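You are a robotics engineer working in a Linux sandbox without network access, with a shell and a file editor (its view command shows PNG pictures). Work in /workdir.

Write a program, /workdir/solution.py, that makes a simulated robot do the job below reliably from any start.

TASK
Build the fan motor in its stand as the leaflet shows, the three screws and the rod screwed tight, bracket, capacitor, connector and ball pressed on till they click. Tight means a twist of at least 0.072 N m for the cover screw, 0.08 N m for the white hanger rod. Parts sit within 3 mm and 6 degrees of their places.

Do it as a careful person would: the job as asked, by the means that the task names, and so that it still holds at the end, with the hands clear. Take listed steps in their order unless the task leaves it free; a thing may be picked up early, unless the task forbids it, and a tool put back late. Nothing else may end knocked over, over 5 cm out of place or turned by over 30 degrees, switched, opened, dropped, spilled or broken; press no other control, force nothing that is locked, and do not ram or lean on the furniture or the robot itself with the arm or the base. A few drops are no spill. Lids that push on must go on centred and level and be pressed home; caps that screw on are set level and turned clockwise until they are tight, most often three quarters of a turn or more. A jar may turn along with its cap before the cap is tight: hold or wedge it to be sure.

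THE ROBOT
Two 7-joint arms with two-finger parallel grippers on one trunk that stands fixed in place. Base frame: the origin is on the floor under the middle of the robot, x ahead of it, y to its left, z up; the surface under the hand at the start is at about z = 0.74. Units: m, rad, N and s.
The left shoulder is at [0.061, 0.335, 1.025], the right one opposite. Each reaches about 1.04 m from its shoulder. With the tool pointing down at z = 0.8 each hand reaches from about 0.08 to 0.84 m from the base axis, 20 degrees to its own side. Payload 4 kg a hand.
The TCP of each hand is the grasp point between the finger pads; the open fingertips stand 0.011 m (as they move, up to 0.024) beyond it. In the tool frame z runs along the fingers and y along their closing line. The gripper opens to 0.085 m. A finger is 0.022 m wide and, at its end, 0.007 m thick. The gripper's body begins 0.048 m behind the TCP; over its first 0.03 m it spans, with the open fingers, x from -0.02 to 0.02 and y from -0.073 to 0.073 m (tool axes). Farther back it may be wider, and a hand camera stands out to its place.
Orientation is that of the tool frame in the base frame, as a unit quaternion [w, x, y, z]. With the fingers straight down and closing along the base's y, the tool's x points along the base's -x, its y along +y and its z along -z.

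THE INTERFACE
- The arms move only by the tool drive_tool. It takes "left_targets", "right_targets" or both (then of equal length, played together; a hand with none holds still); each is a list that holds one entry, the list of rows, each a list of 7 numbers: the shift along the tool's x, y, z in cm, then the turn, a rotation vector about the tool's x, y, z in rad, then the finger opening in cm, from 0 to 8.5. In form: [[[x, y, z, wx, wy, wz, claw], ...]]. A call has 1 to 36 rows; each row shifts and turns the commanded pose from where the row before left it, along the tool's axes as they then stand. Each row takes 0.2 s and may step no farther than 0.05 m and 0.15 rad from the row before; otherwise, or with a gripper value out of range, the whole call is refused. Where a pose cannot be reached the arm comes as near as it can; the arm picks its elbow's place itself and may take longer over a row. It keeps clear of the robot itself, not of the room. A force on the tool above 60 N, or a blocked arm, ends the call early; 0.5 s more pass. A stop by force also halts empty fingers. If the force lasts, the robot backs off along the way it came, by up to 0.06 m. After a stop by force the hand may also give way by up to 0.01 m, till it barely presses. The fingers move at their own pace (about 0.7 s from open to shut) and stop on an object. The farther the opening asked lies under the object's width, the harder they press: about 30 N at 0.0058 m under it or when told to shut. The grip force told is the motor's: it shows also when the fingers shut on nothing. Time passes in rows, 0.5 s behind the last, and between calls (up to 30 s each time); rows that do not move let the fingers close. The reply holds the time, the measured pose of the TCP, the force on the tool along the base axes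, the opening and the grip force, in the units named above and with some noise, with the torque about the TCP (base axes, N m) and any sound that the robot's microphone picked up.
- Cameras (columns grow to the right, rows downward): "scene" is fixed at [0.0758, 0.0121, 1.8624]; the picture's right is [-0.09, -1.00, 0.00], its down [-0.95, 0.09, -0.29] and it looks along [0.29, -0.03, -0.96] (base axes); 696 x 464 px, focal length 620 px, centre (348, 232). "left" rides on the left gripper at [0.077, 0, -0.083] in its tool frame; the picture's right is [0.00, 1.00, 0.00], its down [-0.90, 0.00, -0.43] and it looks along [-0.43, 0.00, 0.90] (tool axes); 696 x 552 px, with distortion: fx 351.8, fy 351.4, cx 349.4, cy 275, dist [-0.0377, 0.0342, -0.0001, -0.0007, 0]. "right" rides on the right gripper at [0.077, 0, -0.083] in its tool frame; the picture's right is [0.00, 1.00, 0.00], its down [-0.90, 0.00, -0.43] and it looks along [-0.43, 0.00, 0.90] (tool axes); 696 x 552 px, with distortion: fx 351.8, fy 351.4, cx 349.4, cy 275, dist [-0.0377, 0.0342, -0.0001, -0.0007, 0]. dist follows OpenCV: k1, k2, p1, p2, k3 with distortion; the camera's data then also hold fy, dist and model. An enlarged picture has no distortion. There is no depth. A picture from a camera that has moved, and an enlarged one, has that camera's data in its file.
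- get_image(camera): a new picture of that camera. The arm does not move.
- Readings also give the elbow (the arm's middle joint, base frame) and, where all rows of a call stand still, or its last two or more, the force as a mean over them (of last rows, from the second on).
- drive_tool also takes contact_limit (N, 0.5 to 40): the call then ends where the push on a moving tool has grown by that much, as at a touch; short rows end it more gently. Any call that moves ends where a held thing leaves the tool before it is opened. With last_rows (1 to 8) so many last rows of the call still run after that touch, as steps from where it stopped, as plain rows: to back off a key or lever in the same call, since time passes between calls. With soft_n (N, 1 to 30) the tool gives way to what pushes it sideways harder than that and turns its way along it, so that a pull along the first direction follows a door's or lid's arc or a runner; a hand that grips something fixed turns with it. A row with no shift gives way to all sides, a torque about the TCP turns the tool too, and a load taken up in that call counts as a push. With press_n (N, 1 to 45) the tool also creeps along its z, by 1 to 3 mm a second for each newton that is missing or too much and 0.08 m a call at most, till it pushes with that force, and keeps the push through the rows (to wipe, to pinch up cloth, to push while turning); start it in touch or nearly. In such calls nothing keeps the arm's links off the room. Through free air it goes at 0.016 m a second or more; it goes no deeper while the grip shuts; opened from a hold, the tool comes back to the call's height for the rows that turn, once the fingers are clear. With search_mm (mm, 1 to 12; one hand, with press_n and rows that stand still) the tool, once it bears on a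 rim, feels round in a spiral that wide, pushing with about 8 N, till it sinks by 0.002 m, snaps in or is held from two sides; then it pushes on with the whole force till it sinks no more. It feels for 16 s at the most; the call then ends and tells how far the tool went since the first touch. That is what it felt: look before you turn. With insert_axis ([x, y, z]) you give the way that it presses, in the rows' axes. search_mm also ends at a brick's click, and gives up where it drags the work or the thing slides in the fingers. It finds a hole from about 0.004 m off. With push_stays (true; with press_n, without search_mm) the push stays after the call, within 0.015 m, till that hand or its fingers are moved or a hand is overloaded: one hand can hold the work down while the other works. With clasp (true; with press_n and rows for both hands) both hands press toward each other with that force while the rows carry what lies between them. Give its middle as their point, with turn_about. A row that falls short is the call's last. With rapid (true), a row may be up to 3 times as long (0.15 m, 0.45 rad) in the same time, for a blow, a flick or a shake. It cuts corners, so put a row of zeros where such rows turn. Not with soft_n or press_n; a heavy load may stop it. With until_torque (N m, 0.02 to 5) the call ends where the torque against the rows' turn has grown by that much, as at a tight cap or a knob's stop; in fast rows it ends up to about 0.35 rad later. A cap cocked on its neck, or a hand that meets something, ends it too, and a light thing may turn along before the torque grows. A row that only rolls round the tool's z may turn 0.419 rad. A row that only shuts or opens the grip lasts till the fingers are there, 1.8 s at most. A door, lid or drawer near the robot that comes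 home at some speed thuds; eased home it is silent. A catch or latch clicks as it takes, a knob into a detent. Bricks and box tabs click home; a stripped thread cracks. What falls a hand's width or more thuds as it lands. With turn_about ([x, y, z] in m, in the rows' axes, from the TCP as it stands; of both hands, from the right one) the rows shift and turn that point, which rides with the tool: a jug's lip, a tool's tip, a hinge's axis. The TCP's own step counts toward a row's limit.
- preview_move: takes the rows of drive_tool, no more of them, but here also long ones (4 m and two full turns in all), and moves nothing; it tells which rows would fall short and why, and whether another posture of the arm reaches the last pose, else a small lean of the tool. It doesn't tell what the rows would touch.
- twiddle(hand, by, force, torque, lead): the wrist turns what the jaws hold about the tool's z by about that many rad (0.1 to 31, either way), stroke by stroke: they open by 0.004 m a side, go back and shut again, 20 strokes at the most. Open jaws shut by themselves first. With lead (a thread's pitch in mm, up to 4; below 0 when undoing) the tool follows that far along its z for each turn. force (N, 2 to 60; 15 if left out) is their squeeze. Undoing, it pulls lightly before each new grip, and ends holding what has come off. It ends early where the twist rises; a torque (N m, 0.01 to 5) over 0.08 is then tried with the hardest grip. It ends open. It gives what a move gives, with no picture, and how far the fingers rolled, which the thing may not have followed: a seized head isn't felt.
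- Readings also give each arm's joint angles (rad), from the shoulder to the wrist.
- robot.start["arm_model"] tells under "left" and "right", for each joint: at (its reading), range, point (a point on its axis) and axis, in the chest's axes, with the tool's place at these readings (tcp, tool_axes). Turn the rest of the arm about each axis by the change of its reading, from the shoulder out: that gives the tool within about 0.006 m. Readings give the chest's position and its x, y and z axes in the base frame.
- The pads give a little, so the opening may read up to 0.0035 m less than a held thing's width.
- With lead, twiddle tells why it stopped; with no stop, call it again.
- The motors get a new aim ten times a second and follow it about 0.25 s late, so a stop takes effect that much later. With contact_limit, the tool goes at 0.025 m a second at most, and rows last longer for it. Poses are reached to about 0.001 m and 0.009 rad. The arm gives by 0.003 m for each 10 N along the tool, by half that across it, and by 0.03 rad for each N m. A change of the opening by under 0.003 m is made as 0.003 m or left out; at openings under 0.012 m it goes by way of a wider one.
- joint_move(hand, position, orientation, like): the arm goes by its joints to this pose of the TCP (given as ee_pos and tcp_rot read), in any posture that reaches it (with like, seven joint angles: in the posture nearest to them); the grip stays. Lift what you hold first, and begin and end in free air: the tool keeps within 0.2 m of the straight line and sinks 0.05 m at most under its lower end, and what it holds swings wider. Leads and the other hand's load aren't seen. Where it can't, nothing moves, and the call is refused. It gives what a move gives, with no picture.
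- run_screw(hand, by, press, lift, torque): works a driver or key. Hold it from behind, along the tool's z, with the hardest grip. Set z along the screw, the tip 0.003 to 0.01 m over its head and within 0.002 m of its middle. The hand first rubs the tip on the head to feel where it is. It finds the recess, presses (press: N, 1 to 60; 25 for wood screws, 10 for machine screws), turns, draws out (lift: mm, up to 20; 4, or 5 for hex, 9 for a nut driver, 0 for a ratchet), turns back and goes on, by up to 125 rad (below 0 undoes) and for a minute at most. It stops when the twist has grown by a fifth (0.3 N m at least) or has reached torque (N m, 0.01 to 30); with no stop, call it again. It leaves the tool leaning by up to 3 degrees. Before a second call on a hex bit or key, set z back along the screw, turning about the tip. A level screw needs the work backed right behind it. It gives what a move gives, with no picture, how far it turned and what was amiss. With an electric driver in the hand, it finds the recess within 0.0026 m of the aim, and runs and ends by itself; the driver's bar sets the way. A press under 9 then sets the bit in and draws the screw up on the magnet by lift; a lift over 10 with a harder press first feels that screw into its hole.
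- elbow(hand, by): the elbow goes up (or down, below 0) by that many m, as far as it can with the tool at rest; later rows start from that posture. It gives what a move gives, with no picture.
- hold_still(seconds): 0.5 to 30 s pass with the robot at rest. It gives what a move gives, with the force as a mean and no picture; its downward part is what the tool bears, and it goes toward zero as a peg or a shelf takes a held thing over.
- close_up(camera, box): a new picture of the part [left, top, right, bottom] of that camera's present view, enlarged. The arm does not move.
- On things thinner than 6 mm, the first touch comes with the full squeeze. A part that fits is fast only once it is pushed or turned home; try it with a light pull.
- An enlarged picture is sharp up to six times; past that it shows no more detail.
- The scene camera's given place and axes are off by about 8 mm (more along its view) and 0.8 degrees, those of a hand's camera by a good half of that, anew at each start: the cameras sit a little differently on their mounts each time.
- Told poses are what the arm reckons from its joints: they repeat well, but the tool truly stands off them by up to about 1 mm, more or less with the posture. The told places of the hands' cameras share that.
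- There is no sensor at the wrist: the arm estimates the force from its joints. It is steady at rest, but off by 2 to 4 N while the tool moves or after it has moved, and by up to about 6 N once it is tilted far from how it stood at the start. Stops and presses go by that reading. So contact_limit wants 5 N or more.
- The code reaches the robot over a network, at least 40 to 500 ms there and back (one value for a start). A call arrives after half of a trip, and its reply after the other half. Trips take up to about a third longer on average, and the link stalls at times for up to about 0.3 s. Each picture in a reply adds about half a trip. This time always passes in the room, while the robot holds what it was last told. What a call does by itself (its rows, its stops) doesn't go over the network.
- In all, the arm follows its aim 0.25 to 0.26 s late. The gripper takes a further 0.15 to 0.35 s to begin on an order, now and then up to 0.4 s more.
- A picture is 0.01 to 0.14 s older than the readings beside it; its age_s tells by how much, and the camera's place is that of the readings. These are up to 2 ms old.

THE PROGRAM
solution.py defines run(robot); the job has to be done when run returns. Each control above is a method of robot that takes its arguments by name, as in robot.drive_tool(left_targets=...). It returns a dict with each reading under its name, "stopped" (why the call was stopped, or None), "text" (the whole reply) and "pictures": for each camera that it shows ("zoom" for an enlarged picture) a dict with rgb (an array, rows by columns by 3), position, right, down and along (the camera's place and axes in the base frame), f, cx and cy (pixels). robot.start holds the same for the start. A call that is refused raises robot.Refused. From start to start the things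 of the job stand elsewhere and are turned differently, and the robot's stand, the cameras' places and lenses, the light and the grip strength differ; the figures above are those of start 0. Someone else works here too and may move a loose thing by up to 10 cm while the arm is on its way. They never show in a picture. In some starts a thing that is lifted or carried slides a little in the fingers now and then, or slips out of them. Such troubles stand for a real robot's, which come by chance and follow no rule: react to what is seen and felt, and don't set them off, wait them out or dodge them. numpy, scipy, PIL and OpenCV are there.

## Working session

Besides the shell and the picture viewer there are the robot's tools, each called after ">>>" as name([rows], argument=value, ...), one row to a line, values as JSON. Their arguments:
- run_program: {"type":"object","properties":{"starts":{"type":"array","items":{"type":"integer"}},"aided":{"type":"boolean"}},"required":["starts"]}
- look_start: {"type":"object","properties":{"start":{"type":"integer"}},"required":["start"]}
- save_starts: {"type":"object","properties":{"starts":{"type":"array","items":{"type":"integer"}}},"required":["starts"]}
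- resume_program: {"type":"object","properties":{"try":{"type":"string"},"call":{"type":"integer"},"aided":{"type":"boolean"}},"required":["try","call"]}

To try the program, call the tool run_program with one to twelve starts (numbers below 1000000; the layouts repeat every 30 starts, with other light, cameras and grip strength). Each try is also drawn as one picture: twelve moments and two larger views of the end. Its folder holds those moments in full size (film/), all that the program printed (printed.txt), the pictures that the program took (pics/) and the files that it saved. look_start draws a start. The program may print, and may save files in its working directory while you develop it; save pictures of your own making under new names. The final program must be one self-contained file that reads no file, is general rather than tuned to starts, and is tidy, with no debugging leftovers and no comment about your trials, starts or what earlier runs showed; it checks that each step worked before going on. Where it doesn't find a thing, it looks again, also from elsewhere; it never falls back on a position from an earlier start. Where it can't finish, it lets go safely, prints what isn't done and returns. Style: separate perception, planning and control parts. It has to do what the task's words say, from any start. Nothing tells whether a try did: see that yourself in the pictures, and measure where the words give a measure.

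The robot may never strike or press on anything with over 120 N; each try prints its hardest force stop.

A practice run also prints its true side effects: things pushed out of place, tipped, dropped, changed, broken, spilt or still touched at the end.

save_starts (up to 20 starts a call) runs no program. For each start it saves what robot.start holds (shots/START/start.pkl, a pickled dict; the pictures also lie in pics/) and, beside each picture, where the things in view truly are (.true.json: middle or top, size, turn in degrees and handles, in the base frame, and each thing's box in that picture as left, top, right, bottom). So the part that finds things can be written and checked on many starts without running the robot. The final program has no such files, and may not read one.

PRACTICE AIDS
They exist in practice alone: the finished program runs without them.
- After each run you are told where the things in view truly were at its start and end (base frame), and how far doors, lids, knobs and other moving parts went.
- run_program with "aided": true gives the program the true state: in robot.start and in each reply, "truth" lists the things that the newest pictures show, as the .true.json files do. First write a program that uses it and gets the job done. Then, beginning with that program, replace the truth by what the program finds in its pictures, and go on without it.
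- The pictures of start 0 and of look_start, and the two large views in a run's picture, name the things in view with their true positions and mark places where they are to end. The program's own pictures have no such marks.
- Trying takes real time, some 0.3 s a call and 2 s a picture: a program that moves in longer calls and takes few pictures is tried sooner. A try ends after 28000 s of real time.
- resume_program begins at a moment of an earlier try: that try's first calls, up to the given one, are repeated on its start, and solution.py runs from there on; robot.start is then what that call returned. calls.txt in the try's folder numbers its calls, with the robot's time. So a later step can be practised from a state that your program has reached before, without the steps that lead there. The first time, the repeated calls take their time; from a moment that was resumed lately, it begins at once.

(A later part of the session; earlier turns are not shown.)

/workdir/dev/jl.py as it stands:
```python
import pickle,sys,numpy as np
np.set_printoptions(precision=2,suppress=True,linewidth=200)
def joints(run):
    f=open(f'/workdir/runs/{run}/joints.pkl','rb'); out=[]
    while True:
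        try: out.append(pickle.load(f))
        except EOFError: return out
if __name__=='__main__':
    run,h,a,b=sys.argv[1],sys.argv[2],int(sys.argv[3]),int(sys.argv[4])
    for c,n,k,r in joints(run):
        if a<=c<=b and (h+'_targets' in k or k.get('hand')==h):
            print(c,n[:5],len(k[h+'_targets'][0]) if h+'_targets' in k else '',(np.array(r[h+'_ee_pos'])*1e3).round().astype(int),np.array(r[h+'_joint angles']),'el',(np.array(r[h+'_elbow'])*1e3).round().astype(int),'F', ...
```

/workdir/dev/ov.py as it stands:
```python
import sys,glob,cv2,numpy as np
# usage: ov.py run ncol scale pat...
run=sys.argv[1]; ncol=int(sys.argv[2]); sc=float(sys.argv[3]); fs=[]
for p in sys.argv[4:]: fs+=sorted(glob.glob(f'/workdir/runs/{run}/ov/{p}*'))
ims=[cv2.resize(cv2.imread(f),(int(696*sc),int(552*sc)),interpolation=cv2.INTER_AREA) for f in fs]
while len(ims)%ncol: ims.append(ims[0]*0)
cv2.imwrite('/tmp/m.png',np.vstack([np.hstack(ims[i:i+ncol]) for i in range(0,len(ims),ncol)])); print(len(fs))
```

```bash
cd /workdir; n=$(grep -n "===== screw 3" runs/036_start35/log.txt | head -1); echo $n; W=190 dev/lg 036_start35 560 1200 "zzzz" | sed -n '/screw 3/,$p' | head -120
```

```text
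165: 569 1166 ===== screw 3 cpu 102 02:03
 569 1166 ===== screw 3 cpu 102 02:03
 576 1175 examined right screw q 0.48 (407.1 -268.6 751.6) tilt 81.0 yaw 130.9 moved (-0.4 0.5 0.0) truth d(-0.9 0.4 0.6) t81 y-109.0
 576 1175 grasp shift right in footing (18.5 0.0 26.2) lean 10 tilt 10 roll -70 open 22.80
 581 1184 hover (-0.2 0.0 0.0) edge 0.31
 582 1187 sank right left -0.10 at (394.9 -254.9 774.4)
 585 1191 PRINT screw 3: the fingers missed the screw 
 591 1198 examined right screw q 0.37 (410.2 -266.9 751.6) tilt 81.0 yaw 127.0 moved (3.1 1.7 0) truth d(-0.8 0.1 0.6) t81 y28.0
 591 1198 grasp shift right in footing (2.8 2.8 24.7) lean 0 tilt 0 roll -18 open 32.10
 596 1206 hover (0.3 0.5 0.0) edge 0.34
 597 1209 sank right left 1.00 at (406.8 -266.1 771.0)
 600 1214 PRINT screw 3: the fingers missed the screw 
 612 1228 recognised 1 of 1 screw 0.44 412,-267;
 612 1228 PRINT screw 3: the screw was not where it had been seen 
 624 1243 recognised 1 of 1 screw 0.30 296,-258;
 624 1243 PRINT screw 3: the screw was not where it had been seen 
 636 1258 recognised 0 of 1 
 656 1290 recognised 0 of 1 
 661 1305 spotted (2.6 4.1 0) [-0.2 0.8 -3.8] [0.42, 0.44] truth d(-1.8 -134.4 -1.3) t0 y-64.0
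 661 1305 spotted (-3.8 -0.8 -5.6) [ 0.1 -0.3 -1.9] [0.26, 0.5] truth d(-0.5 -5.6 -7.0) t0 y-46.0
 661 1305 spotted (-0.1 8.6 -5.5) [ 0. 0.6 -0.3] [0.9, 0.07] truth d(-13.4 29.1 48.2) t0 y-64.0
 661 1305 spotted (-7.1 0.7 1.7) [ 2.8 -15.5 4.3] [0.52, 0.28] truth d(-1.2 3.0 1.0) t0 y-46.0
 661 1305 spotted (-2.6 3.5 11.7) [-0.5 -1.4 2.1] [0.39, 0.62] truth d(-5.5 -137.9 -9.9) t0 y-64.0
 661 1305 spotted (-3.9 5.9 8.0) [-0. -0.1 0. ] [0.36, 0.18] truth d(-1.0 -136.0 -6.7) t0 y-64.0
 661 1305 spotted (-6.7 -1.2 -4.5) [-3.6 0.6 0.4] [0.33, 0.46] truth d(1.3 -10.8 -25.3) t0 y-46.0
 661 1305 spotted (-1.7 6.0 -6.9) [ 0.2 -0. 0. ] [0.25, 0.16] truth d(-115.1 -68.9 -1.6) t0 y-46.0
 661 1305 PRINT screw 3: the screw was not where it had been seen 
 669 1325 spotted (7.6 3.9 6.4) [ 0.1 0.2 -0.4] [0.79, 0.77] truth d(-114.9 -67.0 -3.4) t0 y-46.0
 669 1325 examined right screw q 0.78 (480.1 -9.0 782.6) tilt 82.2 yaw 150.5 moved (7.7 3.9 6.5) truth d(-114.9 -67.0 -3.4) t0 y-46.0
 669 1325 grasp shift right in footing (0.0 8.0 24.7) lean 0 tilt 1 roll 23 open 34.00
 673 1332 hover (0.9 0.1 0.0) edge 0.56
 674 1335 sank right left 0.20 at (475.5 -15.7 801.2)
 677 1340 PRINT screw 3: the fingers missed the screw 
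 683 1347 spotted (-1.0 -1.0 0.4) [14.8 1.2 -0.5] [0.72, 0.81] truth d(-115.8 -68.4 -1.7) t0 y-46.0
 683 1347 examined right screw q 0.70 (479.2 -10.4 784.3) tilt 74.2 yaw 139.8 moved (-1.0 -1.4 1.8) truth d(-115.8 -68.4 -1.7) t0 y-46.0
 683 1347 grasp shift right in footing (0.0 4.0 24.7) lean 0 tilt 7 roll 30 open 34.00
 687 1354 hover (0.5 -1.3 0.0) edge 0.01
 687 1354 PRINT screw 3: the screw has moved 
 693 1361 spotted (-1.6 -1.5 -4.3) [0.1 0.1 0. ] [0.71, 0.85] truth d(-117.4 -70.0 -5.9) t0 y-46.0
 693 1361 examined right screw q 0.78 (477.6 -12.0 780.1) tilt 74.0 yaw 139.9 moved (-1.6 -1.5 -4.3) truth d(-117.4 -70.0 -5.9) t0 y-46.0
 693 1361 grasp shift right in footing (0 4.0 24.7) lean 0 tilt 7 roll -150 open 34.00
 698 1372 hover (-2.6 -3.6 0) edge 0.21
 698 1372 PRINT screw 3: the screw has moved 
 704 1382 spotted (1.8 1.5 5.1) [ 0.8 1.9 -0.6] [0.49, 0.68] truth d(-115.5 -68.4 -0.5) t0 y-46.0
 704 1382 examined right screw q 0.58 (479.5 -10.4 785.5) tilt 72.0 yaw 139.4 moved (1.9 1.6 5.4) truth d(-115.5 -68.4 -0.5) t0 y-46.0
 704 1382 grasp shift left in footing (0 4.0 24.7) lean 0 tilt 9 roll -79 open 34.00
 712 1399 spotted (0.3 0 1.0) [-0.9 -1.1 -0.9] [0.75, 0.53] truth d(-115.2 -68.2 0.3) t0 y-46.0
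 712 1399 examined left screw q 0.64 (479.8 -10.2 786.3) tilt 73.4 yaw 138.7 moved (0.3 0.2 0.8) truth d(-115.2 -68.2 0.3) t0 y-46.0
 712 1399 grasp shift left in footing (0.0 4.0 24.7) lean 0 tilt 8 roll -80 open 34.00
 716 1406 hover (0.5 -0.6 0.0) edge 0.28
 717 1409 sank left left -0.60 at (480.5 -15.4 806.9)
 719 1412 MISSED aim left (480.4 -15.1 837.5) (3.0 3.4 -4.8) [ 0.5 0.9 -0.3 1.3 0.3 1.2 1.2]
 720 1413 picked opening 16.80 in hand (-4.1 -9.9 22.6) grip 42.30
 721 1414 !! drive_tool ['stopped in row 4 (left hand): the held thing left the tool; the commanded pose is now the measured one']
 721 1414 PRINT screw 3: the left hand was stopped: stopped in row 4 (left hand): the held thing left the tool; the commanded pose is now the measured one 
 728 1426 spotted (-0.1 10.7 -6.9) [0.1 0.7 0.1] [0.89, 0.12] truth d(-12.7 34.2 46.8) t0 y-64.0
 728 1426 spotted (5.7 2.2 -2.5) [ 0.3 -0.3 2.6] [0.49, 0.4] truth d(-117.8 -68.9 -3.9) t0 y-47.0
 728 1426 spotted (-6.7 -0.2 7.6) [3.9 0.3 0.3] [0.27, 0.46] truth d(-3.0 -3.7 5.5) t0 y-47.0
 728 1426 spotted (1.9 0.7 10.6) [-0.8 -1.5 1.5] [0.31, 0.57] truth d(-7.4 -137.5 -11.1) t0 y-64.0
 728 1426 spotted (-5.1 0.7 5.1) [-2.1 0.2 0.4] [0.25, 0.46] truth d(0.7 -9.0 -24.9) t0 y-47.0
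 728 1426 spotted (-9.0 -3.2 7.8) [ 3.4 -0.1 -0.5] [0.45, 0.25] truth d(4.6 4.6 -13.0) t0 y-47.0
 728 1426 spotted (-8.8 -1.5 7.5) [ 1.1 -0.3 0.9] [0.43, 0.31] truth d(-2.5 0.7 6.3) t0 y-47.0
 728 1426 spotted (-0.7 -1.2 -6.3) [-1. 1.9 -0.6] [0.23, 0.43] truth d(15.0 -4.5 47.7) t0 y-64.0
 740 1443 recognised 0 of 1 
 762 1480 recognised 0 of 1 
 767 1493 spotted (3.3 3.5 0.1) [-1.3 -2.4 1. ] [0.38, 0.51] truth d(-3.1 -134.7 -1.8) t0 y-64.0
 767 1493 spotted (-0.4 10.0 -7.9) [ 0.1 1.7 -1.1] [0.93, 0.12] truth d(-12.9 33.0 46.0) t0 y-64.0
 767 1493 spotted (1.9 0.3 11.1) [-1.4 -2. 0.6] [0.36, 0.55] truth d(-7.3 -137.8 -10.8) t0 y-64.0
 767 1493 spotted (-5.5 0.6 5.7) [-2.2 0.2 0.3] [0.26, 0.45] truth d(0.3 -9.2 -24.4) t0 y-47.0
 767 1493 spotted (-7.2 -3.2 0.1) [10.1 -0.7 3.2] [0.5, 0.29] truth d(5.7 4.3 -19.6) t0 y-47.0
 767 1493 spotted (-2.3 5.6 6.9) [ 0. -0.4 0. ] [0.31, 0.19] truth d(-2.2 -136.7 -7.8) t0 y-64.0
 767 1493 spotted (-9.0 -4.4 -4.9) [0.1 0.1 0.5] [0.19, 0.39] truth d(-3.2 -5.7 -6.3) t0 y-47.0
 767 1493 spotted (5.7 -8.7 2.6) [-0.5 1. 0.5] [0.34, 0.47] truth d(-0.5 -7.9 1.4) t0 y-64.0
 767 1493 PRINT screw 3: the screw was not where it had been seen 
 779 1510 recognised 0 of 1 
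 801 1546 recognised 0 of 1 
 806 1558 spotted (2.4 3.4 -0.9) [ 0.1 -0.4 2.3] [0.49, 0.39] truth d(-117.6 -68.3 -2.4) t0 y-47.0
 806 1558 spotted (-5.8 1.4 5.8) [-3. -0.4 -1.7] [0.25, 0.49] truth d(-0.4 -9.0 -24.1) t0 y-47.0
 806 1558 spotted (-5.3 1.5 3.9) [ 2.8 0. -0.9] [0.26, 0.44] truth d(-1.8 -2.0 2.0) t0 y-47.0
 806 1558 spotted (0.5 9.9 -4.5) [-0.1 0.3 -0.6] [0.78, 0.14] truth d(-12.1 33.5 49.2) t0 y-64.0
 806 1558 spotted (2.5 1.6 11.4) [-0.5 -1.8 4.2] [0.35, 0.62] truth d(-7.0 -137.0 -10.3) t0 y-64.0
 806 1558 spotted (-7.6 -2.9 0.2) [10.6 0.2 -1.3] [0.49, 0.29] truth d(5.5 4.5 -19.4) t0 y-47.0
 806 1558 spotted (-3.6 6.2 9.4) [ 0. 0.2 -0. ] [0.33, 0.18] truth d(-2.8 -135.4 -5.3) t0 y-64.0
 806 1558 spotted (-7.1 0 0.5) [-0.4 0. 0.1] [0.27, 0.46] truth d(-0.6 -8.4 -20.8) t0 y-47.0
 853 1632 recognised 0 of 1 
 853 1632 PRINT screw 3: the screw was not where it had been seen 
 861 1647 recognised 1 of 1 screw 0.56 413,-268;
 873 1662 recognised 1 of 1 screw 0.37 408,-266;
 873 1662 PRINT screw 3: the screw was not where it had been seen 
 885 1675 recognised 0 of 1 
 905 1706 recognised 0 of 1 
 910 1719 spotted (1.0 -6.1 8.7) [ 0.1 0.1 -0.2] [0.65, 0.08] truth d(-12.3 17.3 62.3) t0 y-64.0
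 910 1719 spotted (3.1 4.6 1.8) [-14.4 -0.1 -0.5] [0.5, 0.45] truth d(-3.1 -134.5 -0.7) t0 y-64.0
 910 1719 spotted (-6.5 1.4 7.6) [-1.5 -0. 0.3] [0.26, 0.46] truth d(-0.6 -8.4 -22.5) t0 y-47.0
 910 1719 spotted (0.5 -0.8 2.5) [ 1.1 -0.3 0.3] [0.54, 0.08] truth d(-4.3 24.8 55.9) t0 y-64.0
 910 1719 spotted (-7.7 -2.1 3.9) [13.9 -0.5 1.8] [0.42, 0.3] truth d(4.8 5.9 -15.2) t0 y-47.0
 910 1719 spotted (-4.3 2.8 1.0) [16.1 0.2 -1.5] [0.46, 0.31] truth d(-0.9 -0.7 -3.1) t0 y-47.0
 910 1719 spotted (-1.4 5.5 7.7) [ 0.2 0.1 -0. ] [0.27, 0.17] truth d(-1.3 -136.9 -7.0) t0 y-64.0
 910 1719 spotted (-1.3 5.4 -9.4) [ 0.3 -0.3 0. ] [0.26, 0.17] truth d(-117.5 -68.9 -4.2) t0 y-47.0
 917 1737 !! elbow ['elbow']
 958 1793 recognised 0 of 1 
 958 1793 PRINT screw 3: the screw was not where it had been seen 
 966 1809 recognised 0 of 1 
 986 1840 recognised 0 of 1 
 991 1854 spotted (-0.1 10.9 -7.3) [ 0. 0.9 -0.6] [0.91, 0.1] truth d(-14.1 34.5 46.5) t0 y-64.0
 991 1854 spotted (3.8 4.3 -0.3) [-1.1 -2.3 1.2] [0.39, 0.44] truth d(-3.3 -134.6 -2.1) t0 y-64.0
 991 1854 spotted (2.4 1.4 10.6) [-0.3 -1.6 4.2] [0.39, 0.61] truth d(-7.1 -137.2 -11.1) t0 y-64.0
 991 1854 spotted (-8.7 0.0 7.8) [-3. 0.3 5. ] [0.22, 0.42] truth d(-4.3 -2.4 6.9) t0 y-47.0
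 991 1854 spotted (-6.9 0.3 5.8) [-2.1 -0.3 -1. ] [0.25, 0.5] truth d(-1.3 -8.8 -24.3) t0 y-47.0
 991 1854 spotted (-8.3 -2.5 -2.0) [13. -0.4 1.7] [0.47, 0.31] truth d(4.9 4.8 -21.3) t0 y-47.0
 991 1854 spotted (-1.9 -0.6 -8.8) [-1.2 1.5 -2.5] [0.24, 0.39] truth d(13.7 -3.5 45.2) t0 y-64.0
 991 1854 spotted (-8.7 -1.5 7.6) [ 1.7 -0.6 1.9] [0.45, 0.31] truth d(-2.6 0.8 6.5) t0 y-47.0
 999 1871 spotted (-1.2 -0.6 -3.8) [-0.3 -0.3 -0.6] [0.65, 0.68] truth d(-8.2 -137.8 -15.0) t0 y-64.0
 999 1871 examined right screw q 0.66 (469.8 -13.8 771.0) tilt 82.9 yaw 146.5 moved (-1.1 -0.6 -3.9) truth d(-8.2 -137.8 -15.0) t0 y-64.0
 999 1871 grasp shift left in footing (6.0 10.4 24.7) lean 0 tilt 2 roll 68 open 34.10
1001 1876 !! elbow ['elbow']
1008 1888 spotted (10.2 10.4 6.2) [14.2 -0.1 -0.2] [0.92, 0.14] truth d(2.0 -127.8 -7.6) t0 y-64.0
1013 1900 spotted (-0.3 9.0 -6.7) [ 0.3 1.4 -0. ] [0.94, 0.06] truth d(-14.3 32.5 47.1) t0 y-64.0
1013 1900 spotted (5.5 2.3 -2.1) [0.7 0.6 1.5] [0.48, 0.38] truth d(-117.8 -68.6 -3.4) t0 y-47.0
1013 1900 spotted (-7.0 0.7 4.8) [-2.1 -0.2 -0.6] [0.22, 0.48] truth d(-1.4 -9.0 -25.2) t0 y-47.0
1013 1900 spotted (-7.3 -1.3 9.0) [-17.5 0.1 1.5] [0.22, 0.64] truth d(-1.8 0.9 4.5) t0 y-47.0
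```

```bash
cd /workdir; cat src/d_perception.py
```

```text
# ======================================================================================
# Perception
# ======================================================================================

# Spans of log(red / green), log(blue / green) and log brightness against the picture's median.
COLOURS = {
    'light': ((-0.4, 0.4), (-0.4, 0.4), (0.05, 9)),
    'pale': ((-0.13, 0.08), (-0.14, 0.2), (-0.15, 9)),
    'grey': ((-0.13, 0.14), (-0.25, 0.2), (-0.7, 9)),
    'black': ((-0.13, 0.09), (-0.1, 0.22), (-9, -0.25)),
    'blue': ((-9, -0.1), (0.3, 9), (-9, 9)),
    'brass': ((0.0, 0.38), (-9, -0.48), (-9, 9)),
    'lime': ((-0.13, 0.1), (-0.6, 0.15), (-0.5, 9)),
    'copper': ((0.33, 9), (-9, 0), (-9, 9)),
    'brown': ((0.12, 0.45), (-0.4, 0), (-9, -0.26)),
    'green': ((-0.4, -0.13), (-0.2, 0.1), (-0.7, 0.7)),
}
COLOUR_BLUR = 0.03, 0.05, 0.1
LEAST_QUALITY, FAIR_QUALITY, GOOD_QUALITY = 0.3, 0.5, 0.65

# How far a thing may be expected to be off, along and about x, y and z.
LOOSE = (5 * MM, 5 * MM, 5 * MM, 0.3, 0.3, 0.3)
LEVEL = (5 * MM, 5 * MM, 0.05 * MM, 0.001, 0.001, 0.3)
BUILT_IN = (MM, MM, 0.01 * MM, 0.0005, 0.0005, 0.02)
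HELD = (MM, MM, 0.01 * MM, 0.0005, 0.0005, 0.0005)
SPOTTED = (3 * MM, 3 * MM, 3 * MM, 0.05, 0.05, 0.05)


class View:
    """An enlarged picture with the place of its camera."""

    def __init__(self, picture, camera_error=Pose(), white=np.ones(3), hands=()):
        axes = np.array([picture['right'], picture['down'], picture['along']]).T
        self.told = Pose(picture['position'], orthonormal(axes))
        self.camera = self.told @ camera_error
        self.focal, self.centre = picture['f'], np.array([picture['cx'], picture['cy']]) - 0.5
        self.rgb = cv2.GaussianBlur(picture['rgb'].astype(np.float32), (0, 0), 0.9)
        self.size = np.array(self.rgb.shape[1::-1])
        self.white, self.hands = white, hands
        self.explain([])

    def project(self, points):
        seen = self.camera.inv() @ points
        return seen[..., :2] / np.maximum(seen[..., 2:], 0.01) * self.focal + self.centre

    def inside(self, pixels):
        u, v = pixels[..., 0], pixels[..., 1]
        return (u > 2) & (v > 2) & (u < self.size[0] - 3) & (v < self.size[1] - 3)

    def pixel_size(self, point):
        return (self.camera.inv() @ point)[2] / self.focal

    def ground(self, pixels, height):
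        rays = np.c_[(pixels - self.centre) / self.focal, np.ones(len(pixels))] @ self.camera.R.T
        return self.camera.p + rays * (height - self.camera.p[2]) / np.minimum(rays[:, 2:], -0.3)

    def colour(self, name):
        """How much each pixel is of that colour, from 0 to 1. Steel is what is greyer than its surroundings."""
        if name not in self.maps:
            red, green, blue = cv2.split(np.log((self.rgb + 8) / np.float32(self.white)))
            if name == 'steel':
                chroma = np.hypot(red - green, blue - green)
                around = cv2.medianBlur(np.uint8(np.minimum(chroma, 1) * 255), 71) / np.float32(255)
                share = np.clip(0.5 + (0.65 * around - chroma) / 0.06, 0, 1)
            else:
                values = red - green, blue - green, green - np.median(green[::4, ::4])
                share = np.prod([np.clip(0.5 + np.minimum(value - low, high - value) / (2 * blur), 0, 1)
                                 for value, (low, high), blur in zip(values, COLOURS[name], COLOUR_BLUR)], 0)
            self.maps[name] = share * self.unexplained
        return self.maps[name]

    def explain(self, things):
        """Takes note of things in the view: they hide edges, and their colours are not those of other things."""
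        self.blinds = [thing for thing in [*things, *self.hands] if self.inside(self.project(thing.skin)).any()]
        self.maps, self.unexplained = {}, np.ones(self.rgb.shape[:2], np.uint8)
        for thing in self.blinds:
            if thing.shape is not STRIP and thing not in self.hands:
                pixels, radius = self.project(thing.skin), int(3.5 * MM * self.focal / length(thing.middle - self.camera.p))
                for pixel in pixels[self.inside(pixels)].astype(int).tolist():
                    cv2.circle(self.unexplained, pixel, radius, 0, -1)

    def grain(self, blur):
        """The direction of the edges near each pixel, as the cosine and sine of twice its angle."""
        blur = round(max(blur, 0.8), 1)
        if blur not in self.maps:
            light = np.log(self.rgb + 30)
            dx, dy = cv2.Sobel(light, -1, 1, 0, scale=1 / 8), cv2.Sobel(light, -1, 0, 1, scale=1 / 8)
            xx, yy, xy = (cv2.GaussianBlur(product.sum(2), (0, 0), blur) for product in (dx * dx, dy * dy, dx * dy))
            self.maps[blur] = np.dstack([xx - yy, 2 * xy]) / (xx + yy + 0.025 ** 2)[..., None]
        return self.maps[blur]

    def project_shifted(self, points, shifts):
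        seen = np.float32(self.camera.inv() @ points) + np.float32(shifts @ self.camera.R)[:, None]
        return seen[..., :2] * (np.float32(self.focal) / np.maximum(seen[..., 2:], 0.01)) + np.float32(self.centre)

    def paint_score(self, shape, pose, shifts=np.zeros((1, 3))):
        """How well the colours agree with a thing at each of the shifts, from 0 to 1."""
        scores = []
        for name, shows, points in shape.coat(pose):
            pixels = self.project_shifted(pose @ points, shifts)
            share = sample(self.colour(name), pixels)
            scores.append(((share if shows else 1 - share) * self.inside(pixels)).mean(1))
        return np.prod(scores, axis=0) ** (2 / max(len(scores), 2))

    def edge_score(self, shape, pose, shifts=np.zeros((1, 3)), slack=0.0):
        """The share of a thing's edges that the picture bears out, at each of the shifts."""
        points, directions = self.outline(shape, pose)
        if len(points) < 8:
            return np.zeros(len(shifts))
        du, dv = unit(self.project(points + directions * 0.1 * MM) - self.project(points)).T
        pixels = self.project_shifted(points, shifts)
        grain = sample(self.grain(slack / self.pixel_size(pose.p)), pixels)
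        agreement = grain[..., 0] * (dv * dv - du * du) - grain[..., 1] * 2 * du * dv
        return (np.maximum(agreement, 0) ** 2 * self.inside(pixels)).mean(1)

    def outline(self, shape, pose):
        """Points and directions of the edges that this view can show of a thing."""
        edges = shape.outline(pose.inv() @ self.camera.p)
        points, directions = pose @ edges[:, :3], edges[:, 3:] @ pose.R.T
        clear = np.ones(len(points), bool)
        for blind in self.blinds:
            clear &= ~blind.hides(points, self.camera.p)
        return points[clear], directions[clear]

    def edge_offsets(self, points, directions, reach):
        """How far from each point, across its edge, the picture shows an edge."""
        across = unit(np.cross(directions, points - self.camera.p))
        pixel = self.pixel_size(points.mean(0))
        reach = max(reach / pixel, 2)
        steps = np.arange(-int(reach) - 2, int(reach) + 3)
        pixels = self.project(points[:, None] + across[:, None] * steps[:, None] * pixel)
        profile = sample(self.rgb, pixels)
        slope = length(profile[:, 2:] - profile[:, :-2]) / (profile.mean((1, 2))[:, None] + 30)
        before, here, after = slope[:, :-2], slope[:, 1:-1], slope[:, 2:]
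        merit = ((here >= before) & (here > after)) * here * np.exp(-(steps[2:-2] / reach) ** 2)
        best = np.arange(len(points)), merit.argmax(1)
        fine = 0.5 * (before[best] - after[best]) / np.minimum(before[best] - 2 * here[best] + after[best], -1e-6)
        weight = np.clip(merit[best] / 0.1 - 0.3, 0, 1) * self.inside(pixels).all(1)
        return (steps[2:-2][best[1]] + np.clip(fine, -1, 1)) * pixel, across, weight


def sample(image, pixels):
    flat = np.float32(pixels).reshape(-1, 2)
    rows = np.resize(flat, (len(flat) // 1024 + 1, 1024, 2))
    values = cv2.remap(image, rows, None, cv2.INTER_LINEAR, borderMode=cv2.BORDER_REPLICATE)
    return values.reshape(-1, *image.shape[2:])[:len(flat)].reshape(pixels.shape[:-1] + image.shape[2:])


def fit(shape, pose, views, reach=2 * MM, leeway=LOOSE, axes=np.eye(3)):
    """Moves a thing till its edges lie on those in the views. The leeway says how far it may be
    expected to shift along and to turn about the axes."""
    start, stiffness = pose, (0.3 * MM / np.array(leeway)) ** 2
    for reach in np.geomspace(reach, 0.3 * MM, 7):
        middle = pose @ shape.middle
        rows, offsets, weights = [np.zeros((0, 6))], [[]], [[]]
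        for view in views:
            points, directions = view.outline(shape, pose)
            if len(points):
                offset, across, weight = view.edge_offsets(points, directions, reach)
                rows.append(np.c_[across @ axes, np.cross(points - middle, across) @ axes])
                offsets.append(offset)
                weights.append(weight)
        rows, offsets, weights = np.vstack(rows), np.concatenate(offsets), np.concatenate(weights)
        back = np.r_[(start @ shape.middle - middle) @ axes, turn_vector(start.R @ pose.R.T) @ axes]
        step = np.zeros(6)
        for _ in range(4):
            trust = weights / (1 + ((offsets - rows @ step) / (reach / 3)) ** 2)
            step = np.linalg.solve(rows.T @ (rows * trust[:, None]) + np.diag(stiffness),
                                   rows.T @ (trust * offsets) + stiffness * back)
        pose = pose.turned(turn(axes @ step[3:]), middle).shifted(axes @ step[:3])
    return pose


def evidence(shape, pose, views):
    return np.mean([view.edge_score(shape, pose)[0] for view in views])


def quality(shape, pose, views):
    """How well the views bear a thing out by its edges and its paints, from 0 to 1."""
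    def merit(view):
        shown = len(view.outline(shape, pose)[0]) / max(len(shape.outline(pose.inv() @ view.camera.p)), 1)
        edges, paints = np.r_[view.edge_score(shape, pose), view.paint_score(shape, pose)] ** shape.cues
        return shown ** 0.5 * edges * (0.1 + 0.9 * paints)

    return np.mean([merit(view) for view in views])


def grid(low, high, step):
    x, y = np.meshgrid(*(np.arange(low[k], high[k] + step / 2, step) for k in (0, 1)), indexing='ij')
    return np.c_[x.ravel(), y.ravel(), np.zeros(x.size)]


def cube(reach):
    return np.array(list(itertools.product(np.linspace(-reach, reach, 13), repeat=3)))


def sightings(view, shape, floor, most, near, lies=None):
    """The likeliest places of a shape that rests at the floor's height, near a point (with how far from it):
    first by colour, then by edges."""
    corners = view.ground(view.size * np.array([[0, 0], [0, 1], [1, 0], [1, 1]]), floor)
    coarse, fine = np.clip(shape.size / 5, 2 * MM, 6 * MM), max(0.7 * MM, shape.size / 50)
    low, high = np.maximum(corners.min(0), near[0] - near[1]), np.minimum(corners.max(0), near[0] + near[1])
    places = grid(low, np.maximum(low, high), coarse) + Z * floor
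    pixels, across = view.project(places), int(2.5 * shape.size / view.pixel_size(places.mean(0)))
    nearby = cv2.blur(view.colour(shape.paints[0][0]), (across, across))
    places = places[view.inside(pixels) & (sample(nearby, pixels) > 0.015)]
    nudges = grid(-coarse * np.ones(2), coarse * np.ones(2), fine)
    found = []
    for lie in (lies or shape.lies) if len(places) else ():
        period = 2 * np.pi if Thing(shape, lie).stance == FALLEN else 2 * np.pi / shape.turns if shape.turns else 0
        count = int(period * shape.size / (2 * coarse)) + 1
        yaws = np.arange(count) * period / count
        scores = np.array([view.paint_score(shape, upright((0, 0, 0), yaw) @ lie, places) for yaw in yaws])
        for _ in range(most):
            best = scores.max(0).argmax()
            place, fitness = places[best], scores[:, best].copy()
            if fitness.max() < 0.25:
                break
            scores[:, length(places - place) < max(0.8 * shape.size, 3 * coarse)] = 0
            steps = int(coarse / fine) + 1 if period else 1
            trials = []
            for yaw in yaws[fitness >= 0.7 * fitness.max()]:
                for offset in ((np.arange(steps) + 0.5) / steps - 0.5) * period / count:
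                    pose = upright(place, yaw + offset) @ lie
                    score = view.edge_score(shape, pose, nudges, fine / 2) + 0.3 * view.paint_score(shape, pose, nudges)
                    trials.append((score.max(), pose.shifted(nudges[score.argmax()])))
            found.append(max(trials, key=lambda trial: trial[0])[1])
    return found


def fitted(shape, start, views, reach, leeway=LOOSE, axes=np.eye(3)):
    pose = fit(shape, start, views, reach, leeway, axes)
    return Thing(shape, pose, quality(shape, pose, views))


def settle(shape, pose, views, bench):
    """Fits a loose thing: level on a board or on the bare bench, or leaning if that explains the views better."""
    pivot, footing = pose @ shape.coat(pose)[0][2].mean(0), Thing(shape, pose).footing
    sight = (pivot - views[0].camera.p) / (pivot - views[0].camera.p)[2]
    flatten = swing(footing.axis, Z)
    level, footing = pose.turned(flatten, pivot), footing.turned(flatten, pivot)
    around = (pose @ shape.middle) * [1, 1, 0] + ring_points(shape.size + 3 * MM, bench, 2 * MM)
    bare = float(sample(views[0].colour('green'), views[0].project(around)).mean())
    floors = [bench + BOARD_HEIGHT] * (bare < 0.9) + [bench] * (bare > 0.2)
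    best = finest(fitted(shape, level.shifted(sight * (floor - footing.p[2])), views, 2 * MM, LEVEL) for floor in floors)
    if shape.leans and 0.03 < best.quality < (0.8 if bare > 0.1 else 0.45):
        bearings = np.linspace(0, 2 * np.pi, max(8, int(shape.size / (3 * MM))), endpoint=False)
        starts = [pose] + [level.turned(turn(heading(bearing) * shape.leans), pivot) for bearing in bearings]
        tilted = finest(fitted(shape, start, views, max(2 * MM, shape.size / 20)) for start in starts)
        if tilted.quality > best.quality + 0.07:
            return tilted
    return best


def measure(thing, views, bench, others):
    """A loose thing as close views show it; if they do not bear it out well, the best match near its place."""
    shape, floor = thing.shape, bench + BOARD_HEIGHT
    seen = [settle(shape, thing.pose, views, bench)]
    if seen[0].quality < 0.75:
        seen += [settle(shape, pose, views, bench) for view in views
                 for pose in sightings(view, shape, floor, 1 + (len(shape.lies) > 1), (thing.middle, 20 * MM))]
    believable = plausible if plausible(thing, others) else possible
    return finest(match for match in seen if believable(match, others))


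def finest(things):
    return max(things, key=lambda thing: thing.quality, default=None)


def spot(shape, guess, views, reach, turns=()):
    """Finds a thing in mid-air or on other things. It is within reach of the guess, or of the guess after
    one of the turns."""
    shifts, trials = cube(reach), []
    for vector in [0 * Z, *turns]:
        pose = guess.turned(turn(vector), guess @ shape.middle)
        scores = sum(view.edge_score(shape, pose, shifts, reach / 12) for view in views)
        pose = fit(shape, pose.shifted(shifts[scores.argmax()]), views, reach / 5, SPOTTED)
        trials.append(Thing(shape, pose, evidence(shape, pose, views) - 0.06 * bool(trials)))
    return finest(trials)


def swings(axis):
    """The turns that a thing may have made between the pads."""
    return [axis * angle * DEG for angle in (-24, -12, 12, 24)]


def perched(shape, guess, views):
    """Finds a part that rests on the motor or its stand, maybe askew."""
    return spot(shape, guess, views, 9 * MM, [heading(k * np.pi / 2) * min(0.25, 5 * MM / shape.size) for k in range(4)])


def reconciled(thing, own, side):
    """The two arms disagree a little on where things are. Gives both views, the one from the side shifted so
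    that its line of sight to the thing meets the other's."""
    shifts, across = cube(3 * MM), unit(np.cross(own.camera.p - thing.middle, side.camera.p - thing.middle))
    here, there = (shifts[np.argmax(view.edge_score(thing.shape, thing.pose, shifts, 0.25 * MM) - 15 * length(shifts))]
                   for view in (own, side))
    side = copy.copy(side)
    side.camera = side.camera.shifted(across * np.clip((here - there) @ across, -2 * MM, 2 * MM))
    return [own, side]


def held_pose(thing, tool, views):
    """Where a thing is between the fingers. The first view, the hand's own, tells that best, but not whether the
    thing has slid along the fingers or swung between them. A view from the side does, if it is by more than a little."""
    shape, pose = thing.shape, thing.pose
    seen = spot(shape, pose, reconciled(thing, *views) if len(views) > 1 else views, 3 * MM)
    if seen.quality < GOOD_QUALITY:
        seen = max(seen, spot(shape, pose, views, 7 * MM, swings(tool.R[:, 1])),
                   key=lambda trial: trial.quality + 0.04 * (trial is seen))
    if len(views) > 1 and seen.quality > LEAST_QUALITY:
        swung, slid = seen.pose.R @ pose.R.T, (seen.middle - thing.middle) @ tool.R
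        if length(turn_vector(swung)) * shape.size > 0.8 * MM:
            pose = pose.turned(swung, thing.middle)
        pose = pose.shifted(tool.R @ (slid * [1, 1, abs(slid[2]) > 1.2 * MM]))
    return fit(shape, pose, views[:1], 1.2 * MM, HELD, tool.R)


def turned_round(thing, views, sweep):
    """Roughly where a part of the motor is that may have turned about its axis by up to the sweep."""
    shifts, step = grid(-2 * MM * np.ones(2), 2 * MM * np.ones(2), 0.5 * MM), 0.8 * MM / thing.shape.size
    trials = []
    for angle in np.arange(-int(sweep / step), int(sweep / step) + 1) * step:
        pose = thing.pose @ upright((0, 0, 0), angle)
        scores = np.mean([view.edge_score(thing.shape, pose, shifts, 0.3 * MM) for view in views], 0)
        scores -= 0.2 * abs(angle) + 5 * length(shifts)
        trials.append((scores.max(), pose.shifted(shifts[scores.argmax()])))
    return max(trials, key=lambda trial: trial[0])[1]


def screw_head(screw, view):
    """Where a screw in the motor is, seen from above."""
    shifts = grid(-2.5 * MM * np.ones(2), 2.5 * MM * np.ones(2), 0.25 * MM)
    start = screw.shifted(shifts[view.edge_score(SCREW, screw, shifts, 0.15 * MM).argmax()])
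    return fit(SCREW, start, [view], 0.5 * MM, BUILT_IN)


def likeness(screw, before, after):
    """How alike two views from one place show the cross in a screw's head: near 1 if it has not turned."""
    top = screw.p + Z * 20 * MM
    disc = np.vstack([ring_points(radius * MM, 0, 0.15 * MM) for radius in np.arange(0.6, 2.5, 0.2)])
    shifts = grid(-0.8 * MM * np.ones(2), 0.8 * MM * np.ones(2), 0.08 * MM)
    old = sample(before.rgb, before.project(top + disc)).mean(-1)
    new = sample(after.rgb, after.project_shifted(top + disc, shifts)).mean(-1)
    return np.max(unit(new - new.mean(1, keepdims=True)) @ unit(old - old.mean()))


def looks_seated(thing, views):
    """Whether the views bear a part out where it is to be, and not better higher up or askew."""
    free = fit(thing.shape, thing.pose, views)
    astray = abs(free.p[2] - thing.pose.p[2]) > 1.8 * MM or free.tilt > 5 * DEG
    there, elsewhere = (evidence(thing.shape, pose, views) for pose in (thing.pose, free))
    return there > LEAST_QUALITY and not (astray and elsewhere > there + 0.12)


def recognise(views, shapes, motor, known):
    """The things of these shapes that the views show on the bench, beside the known ones. Large things come
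    first, so that no part of one is taken for a small thing."""
    found, bench, area = [], motor.p[2] - RIM_HEIGHT, (motor.p + BENCH_MIDDLE, BENCH_HALF)
    for shape in sorted(set(shapes), key=lambda shape: -shape.size):
        count, others, candidates, chosen = shapes.count(shape), [*known, *found], [], []
        for view in views:
            view.explain(others)
        for lie in shape.lies:
            if len(chosen) == count and chosen[-1].quality > GOOD_QUALITY:
                break
            candidates += [settle(shape, pose, [view], bench) for view in views
                           for pose in sightings(view, shape, bench + BOARD_HEIGHT, count + 2, area, [lie])
                           if plausible(Thing(shape, pose), others)]
            chosen = []
            for thing in sorted(candidates, key=lambda thing: -thing.quality):
                if len(chosen) < count and thing.quality > LEAST_QUALITY and plausible(thing, others + chosen):
                    chosen.append(thing)
        found += chosen
    return found


def find_on_stand(views, shape, motor, known):
    """A thing that has fallen onto the stand or into the motor, in a list; or an empty list."""
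    for view in views:
        view.explain([])
    floors = motor.p[2] + np.array([PLATE_HEIGHT - RIM_HEIGHT, -20 * MM, 0, 25 * MM, 55 * MM])
    guesses = [pose for view in views for floor in floors for pose in sightings(view, shape, floor, 2, (motor.p, 0.1))]
    guesses = sorted(guesses, key=lambda pose: -evidence(shape, pose, views))[:8]
    things = [perched(shape, guess, views) for guess in guesses]
    best = finest(thing for thing in things if plausible(thing, [other for other in known if other.shape is shape]))
    return [best] if best and best.quality > FAIR_QUALITY else []


def possible(thing, others):
    return not any(clash(thing, other) for other in others)


def plausible(thing, others):
    """Whether a thing may well be where it seems to be. Many a speck looks like a standing screw, but
    a screw does not land on its tip."""
    if thing.shape is SCREW and thing.stance == UPRIGHT:
        if not any(other.shape is STRIP and other.distance(thing.pose.p) < 5 * MM for other in others):
            return False
    return possible(thing, others)


def clash(a, b):
    """Whether two things would take up the same room."""
    if a.shape is b.shape:
        return length(a.middle - b.middle) < 0.8 * a.shape.size
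    if {a.shape, b.shape} == {SCREW, STRIP} or length(a.middle - b.middle) > a.shape.size + b.shape.size:
        return False
    small, large = sorted((a, b), key=lambda thing: thing.shape.size)
    above = small.middle + Z * np.arange(0, 0.06, 3 * MM)[:, None]
    return large.distance(above).min() < 0 or (large.distance(small.skin) < -MM).mean() > 0.15


def right_way_up(thing, view):
    """The capacitor's larger line of print is the one nearer to its top."""
    if thing.shape is not CAPACITOR or thing.stance != FALLEN:
        return thing
    face = spots(np.arange(-13, 13, 0.25), [8], np.linspace(3, 23, 100))
    ink = sample(view.rgb[..., 1], view.project(thing.pose @ face)).reshape(-1, 100).std(0)
    rows = np.flatnonzero(ink > 0.5 * ink.max())
    if np.diff(rows, append=0).argmax() < len(rows) / 2:
        return thing
    return Thing(CAPACITOR, thing.pose.turned(turn(thing.pose.R[:, 1] * np.pi), thing.middle), thing.quality)


class Ground:
    """The top of the bench and of the boards near a thing: what does not show green is taken for a board."""

    def __init__(self, view, point, bench):
        self.bench, self.low = bench, point[:2] - 50 * MM
        cells = grid(self.low, self.low + 100 * MM, MM) + Z * (bench + BOARD_HEIGHT)
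        bare = sample(view.colour('green'), view.project(cells)).reshape(101, 101) > 0.5
        self.gap = np.pad(ndimage.distance_transform_edt(ndimage.median_filter(bare, 3)), 1) * MM

    def distance(self, points):
        gap = self.gap[tuple(np.clip(np.round((points[:, :2] - self.low) / MM).astype(int) + 1, 0, 102).T)]
        above = points[:, 2] - self.bench - BOARD_HEIGHT
        return np.minimum(np.where(gap > 0, np.hypot(gap, np.maximum(above, 0)), above), above + BOARD_HEIGHT)


class Level:
    """Level ground."""

    def __init__(self, height):
        self.height = height

    def distance(self, points):
        return points[:, 2] - self.height


def find_stand(view, bench, near=(0 * Z, np.inf)):
    """The lower cover, as a camera sees it that may sit some millimetres off its told place."""
    starts = [pose for guess in sightings(view, LOWER_COVER, bench, 2, near) for depth in range(-28, 29, 7)
              for pose in sightings(view, LOWER_COVER, bench + depth * MM, 1, (guess.p, 18 * MM))]
    stand = finest(fitted(LOWER_COVER, start, [view], 3 * MM, LOOSE[:3] + LEVEL[3:]) for start in starts)
    stand = stand and fitted(LOWER_COVER, stand.pose, [view], 1.2 * MM)
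    if stand is None or stand.quality < GOOD_QUALITY or stand.pose.tilt > 3.5 * DEG:
        return None
    return first_ear_ahead(stand.pose)


def first_ear_ahead(cover):
    """A cover's pose, with the ear that points away from the robot counted as its first."""
    return cover @ upright((0, 0, 0), wrap(cover.yaw, EAR_ANGLES[1]) - cover.yaw)


def calibrate(sights, rim=None):
    """How a camera sits off its told place, from its views and where the lower cover seems to be in them; where
    that cover is; and how far the views disagree. The height of the rim, if known, settles what they leave open."""
    views, stands = zip(*sights)
    marks = np.array([heading(angle) * EAR_RADIUS for angle in EAR_ANGLES])
    seen = [(view.camera.inv() @ stand) @ marks for view, stand in zip(views, stands)]

    def unpack(x):
        return Pose(x[:3], turn(x[3:6])), upright([x[6], x[7], rim or x[8]], x[9])

    def misses(x):
        error, cover = unpack(x)
        return np.concatenate([((view.told @ error) @ points - cover @ marks).ravel()
                               for view, points in zip(views, seen)] + [x[:3] * 0.02, x[3:6] * 0.04])

    result = least_squares(misses, np.r_[np.zeros(6), stands[0].p, stands[0].yaw], x_scale=MM)
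    return *unpack(result.x), np.abs(result.fun[:-6]).max()


def white_of(view, stand):
    """The colour that white has in a camera's pictures, from the lower cover's rim."""
    rim = np.median(sample(view.rgb, view.project(stand @ band(0, 65.5))), 0)
    return rim / rim[1]
```

```bash
cd /workdir; python3 dev/ov.py 036_start35 4 0.5 0576 0581 0591 0596 0612 0861; python3 dev/jl.py 036_start35 right 581 600 | cut -c1-200; cat src/c_parts.py | sed -n 55,172p
```

```text
10
582 drive 10 [ 394 -254  775] [ 0.6   0.58  0.31  2.28 -0.04  0.25 -1.16] el [ 255 -205 1376] F [1 1 2] o23.1
583 drive 2 [ 394 -253  779] [ 0.61  0.57  0.32  2.27 -0.04  0.26 -1.16] el [ 251 -205 1379] F [ 0  3 10] o0.0
584 drive 2 [ 394 -252  779] [ 0.61  0.57  0.32  2.27 -0.04  0.26 -1.16] el [ 250 -205 1379] F [2 1 0] o22.8
585 drive 1 [ 394 -255  805] [ 0.63  0.49  0.35  2.26 -0.02  0.34 -1.16] el [ 225 -217 1395] F [ 2  2 -1] o22.8
586 drive 2 [ 393 -254  848] [ 0.68  0.38  0.41  2.22  0.02  0.5  -1.19] el [ 185 -235 1415] F [ 2  0 -1] o60.0
587 drive 13 [ 368 -275  849] [ 0.15  0.34 -0.03  2.22  0.02  0.58 -0.02] el [ 200 -314 1421] F [2 1 0] o60.0
589 drive 2 [ 426 -264  849] [ 0.16  0.44 -0.02  2.04  0.02  0.67 -0.02] el [ 238 -307 1406] F [ 1  2 -1] o60.0
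590 drive 3 [ 426 -265  824] [ 0.16  0.49 -0.02  2.07  0.02  0.58 -0.02] el [ 256 -304 1396] F [1 1 1] o60.0
592 drive 2 [ 426 -265  824] [ 0.16  0.49 -0.02  2.07  0.02  0.58 -0.02] el [ 256 -304 1396] F [1 1 1] o32.1
593 drive 1 [ 426 -265  845] [ 0.16  0.44 -0.02  2.05  0.02  0.65 -0.02] el [ 239 -307 1405] F [ 2  2 -1] o32.1
594 drive 5 [ 405 -266  845] [ 0.23  0.41  0.06  2.12 -0.04  0.61 -0.28] el [ 225 -297 1411] F [4 1 1] o32.1
595 drive 4 [ 405 -266  804] [ 0.22  0.51  0.05  2.15 -0.05  0.48 -0.27] el [ 262 -290 1392] F [3 2 1] o32.1
597 drive 11 [ 406 -266  772] [ 0.21  0.59  0.04  2.17 -0.06  0.38 -0.26] el [ 292 -286 1373] F [2 2 4] o32.1
598 drive 2 [ 405 -265  772] [ 0.21  0.59  0.04  2.17 -0.06  0.38 -0.26] el [ 291 -286 1374] F [1 2 7] o9.3
599 drive 2 [ 405 -265  772] [ 0.22  0.59  0.04  2.17 -0.06  0.38 -0.26] el [ 291 -285 1374] F [1 1 0] o32.4
600 drive 1 [ 406 -266  804] [ 0.22  0.51  0.05  2.15 -0.05  0.48 -0.27] el [ 261 -290 1392] F [ 3  1 -1] o32.4
SPACER = Shape(
    'spacer', [tube(7.5, 10.8, 0, 10)],
    edges=[circle(10.55, 9.8), circle(7.75, 9.8), circle(10.7, 0.4)], limbs=[(10.75, 0.5, 10.75, 9.5)],
    paints=[('brass', True, band(10, 9.2)), ('brass', False, band(5, 17))],
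    lies=[Pose(), lying(Y, 90, 10.8, 5)], leans=30)

UPPER_COVER = Shape(
    'upper cover', [Turned((11.3, 0), (67.7, 0), (67.7, 10.2), (62, 13.5), (46, 19.6), (22.5, 24), (22.5, 36.6),
                           (11.3, 36.6))] + ears(0, 10.3),
    edges=[circle(67.45, 10.2), circle(45.8, 19.6), circle(39.8, 20.6), circle(11.3, 36.6), ear_edges(2.7, 10.3)],
    paints=[('pale', True, band(16, 55, 32)), ('brass', True, band(20, 43)), ('pale', False, band(10, 80))],
    turns=3)

SCREW = Shape(
    'screw', [Turned((0, 0), (1.9, 0), (2.3, 0.6), (2.3, 15), (4.4, 15), (4.4, 18.2), (3.6, 20), (0, 20))],
    edges=[circle(4.35, 15), circle(3.6, 20), circle(1.9, 0)], limbs=[(2.3, 1, 2.3, 15), (4.35, 15, 4.35, 18.4)],
    paints=[('steel', True, spots([0], [0], [2, 5, 8, 11, 14])), ('steel', True, band(17.5, 1.5)),
            ('steel', False, band(8, 8))],
    lies=[lying(Y, 81, 3.3, 10), Pose()], cues=(0.35, 2.5))

COLLAR = Shape(
    'collar', [tube(7.8, 10.8, 0, 18)],
    edges=[circle(10.65, 17.8), circle(8.1, 17.8), circle(10.7, 0.4)], limbs=[(10.75, 0.5, 10.75, 17.5)],
    paints=[('black', True, band(18, 9.2)), ('black', False, band(9, 19))],
    lies=[Pose(), lying(Y, 90, 10.8, 9)])

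BRACKET = Shape(
    'bracket', [Block((-20, 20), (-38, 38), (0, 3)), tube(7.5, 11, 0, 14)] + pocket(17, 35, 17.6)
    + pocket(-17.5, -35, 14.6),
    edges=[circle(10.8, 14), circle(8.05, 14), frame((-19.7, 19.7), (-38, 38), 3.4), frame((-17.6, 17.6), (17, 35), 9),
           frame((-14.6, 14.6), (-35, -17.5), 9), frame((-19.7, 19.7), (-38, 38), 0), circle(7.8, 0)],
    paints=[('lime', True, spots([-15, 15], [-10, 0, 10], [3])), ('lime', True, spots([-8, 8], [-26, 26], [3])),
            ('lime', False, band(3, 48))],
    underside=[('lime', True, spots([-15, 15], [-32, -16, 0, 16, 32], [0])), ('lime', False, band(0, 48))],
    turns=1, lies=[Pose(), lying(X, 180, 7, 7)], leans=12)

CAPACITOR = Shape(
    'capacitor', [Block((-17, 17), (-8, 8), (0, 26))],
    edges=[box_edges(16.8, 7.8, 0.3, 25.6)],
    paints=[('black', True, spots([-14, -7, 0, 7, 14], [-5, 5], [26])), ('black', False, spots([-25], [0], [8, 13, 18])),
            ('black', False, spots([25], [0], [8, 13, 18]))],
    turns=2, lies=[Pose(), lying(X, 90, 8, 13)], leans=20)

CONNECTOR = Shape(
    'connector', [Block((-14, 14), (-8, 8), (0, 18))],
    edges=[box_edges(13.8, 7.8, 0.3, 17.6)] + [circle(2.2, 18, x, y) for x in (-9, 0, 9) for y in (-4, 4)],
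    paints=[('blue', True, spots([-12.5, -4.5, 4.5, 12.5], [-5, 0, 5], [18])), ('blue', False, band(9, 24))],
    underside=[('blue', True, spots([x], [-4, 4], [0])) for x in (-9, 9)] + [('blue', False, band(9, 24))],
    turns=2, lies=[Pose(), lying(X, 90, 8, 9), lying(X, 180, 9, 9)])

ROD = Shape(
    'rod', [Turned((7.5, 0), (14, 0), (14, 30), (10.9, 30), (10.9, 100), (9, 100), (9, 117), (7.9, 118), (0, 118),
                   (0, 25), (7.5, 25))],
    edges=[circle(7.9, 118), circle(10.9, 100), circle(14, 30), circle(14, 0)],
    limbs=[(10.9, 30, 10.9, 100), (14, 0, 14, 30)],
    paints=[('grey', True, band(height, radius)) for height, radius in ((118, 5), (60, 8), (10, 11))]
    + [('grey', False, np.vstack([band(118, 22), band(0, 28)]))],
    lies=[Pose(), lying(Y, 92.5, 12.7, 59)])

BELL = Shape(
    'bell', [Turned((53, 0), (55, 0), (55, 8), (48.9, 43.6), (40, 52), (16, 56), (16, 70), (11.1, 70), (11.1, 52),
                    (46, 43))],
    edges=[circle(15.9, 70), circle(11.25, 70), circle(55, 0.5)], limbs=[(55, 8, 48.9, 43.6)],
    paints=[('pale', True, band(52, 25, 40)), ('pale', False, band(0, 75)), ('pale', False, band(70, 6))])

BALL = Shape(
    'ball', [Turned((9.2, 0), (17, 0), (23.4, 12), (23.4, 22), (9.2, 22))],
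    edges=[circle(23.4, 22), circle(23.4, 12), circle(9.2, 22), circle(9.2, 0)],
    paints=[('black', True, band(22, 13, 20)), ('black', False, band(15, 32))],
    underside=[('black', True, np.vstack([band(0, 13), band(6, 20)])), ('black', False, band(15, 32))],
    lies=[Pose(), lying(X, 180, 11, 11)])

STRIP = Shape(
    'screw strip', [Block((-12, 12), (-50, 50), (0, 7))],
    edges=[frame((-12, 12), (-50, 50), 7)] + [circle(2.8, 7, y=y) for y in (-35, 0, 35)],
    paints=[('brown', True, spots([-7, 7], ys, [7])) for ys in ([-47, -42], [42, 47])]
    + [('brown', False, spots([-20, 20], [-30, 0, 30], [0]))],
    turns=2)

DRIVER = Shape(
    'screwdriver', [Turned((0, -108), (3.5, -106), (3.5, 0), (12.5, 3), (12, 24), (16.3, 55), (17, 92), (10, 102), (0, 103)),
                    Block((2, 21), (-21, 21), (-76, -67)), Block((2, 21), (-21, 21), (50, 75))],
    edges=[circle(12, 24), circle(17, 80)], limbs=[(2.7, -90, 2.7, 0), (12.5, 4, 12, 24), (12, 24, 16.3, 55), (16.3, 55, 17, 90)],
    paints=[('brass', True, spots([0], [-5, 5], [8, 16, 96])), ('black', True, spots([0], [-7, 7], [40, 55, 70]))],
    lies=[lying(Y, 88, 20, 0)])

# Where the bench's top lies from the motor. The leaflet stands at its back, and a wall runs along its right end.
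BENCH_MIDDLE, BENCH_HALF = np.array([0.04, 0, 0]), np.array([0.255, 0.63, 0])
LEAFLET_PLACE, WALL_DISTANCE = Pose([0.195, 0.078, -RIM_HEIGHT]), 0.637
LEAFLET = Shape('leaflet', [Block((0, 60), (-215, 215), (0, 300), at=Pose(R=turn(Y * 25 * DEG)), spacing=20)])

FULL_OPENING = 85 * MM
CAMERA_ON_TOOL = Pose([0.077, 0, -0.083], np.array([[0, 1, 0], [-0.9028, 0, -0.43], [-0.43, 0, 0.9028]]).T)
WRIST = Turned((0, -360), (48, -360), (48, -76), (0, -76), spacing=25)
FOREARM = Shape('forearm', [Turned((0, -60), (70, -60), (70, 314), (0, 314), spacing=30)])
HAND_CAMERA = Block((30, 105), (-25, 25), (-125, -68), spacing=14)


def finger_length(opening):
    """How far the fingertips stand beyond the TCP."""
    return np.interp(opening / MM, [0, 14, 20, 30, 40, 55, 70, 85], [23.8, 24.1, 24, 23.4, 22.4, 19.9, 16.1, 11]) * MM


@functools.lru_cache(None)
def gripper_shape(opening_mm):
    half, tip = opening_mm / 2, finger_length(opening_mm * MM) / MM
    span = max(64, half + 31)
    solids = [WRIST, HAND_CAMERA, Block((-20, 20), (-span, span), (-76, -48), spacing=14)]
    for side in (-1, 1):
        solids += [Block((-11, 11), (side * half, side * (half + 7.5)), (tip - 9, tip), spacing=3),
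                   Block((-11, 11), (side * half, side * (half + 14.5)), (tip - 35, tip - 9), spacing=5.5),
                   Block((-20, 20), (side * (half + 6), side * (half + 31)), (tip - 58, tip - 35), spacing=10),
                   Block((-20, 20), (side * (half + 6), side * span), (-48, tip - 58), spacing=14)]
    return Shape('gripper', solids)


def gripper(tool, opening):
    return Thing(gripper_shape(round(opening / MM)), tool)
```

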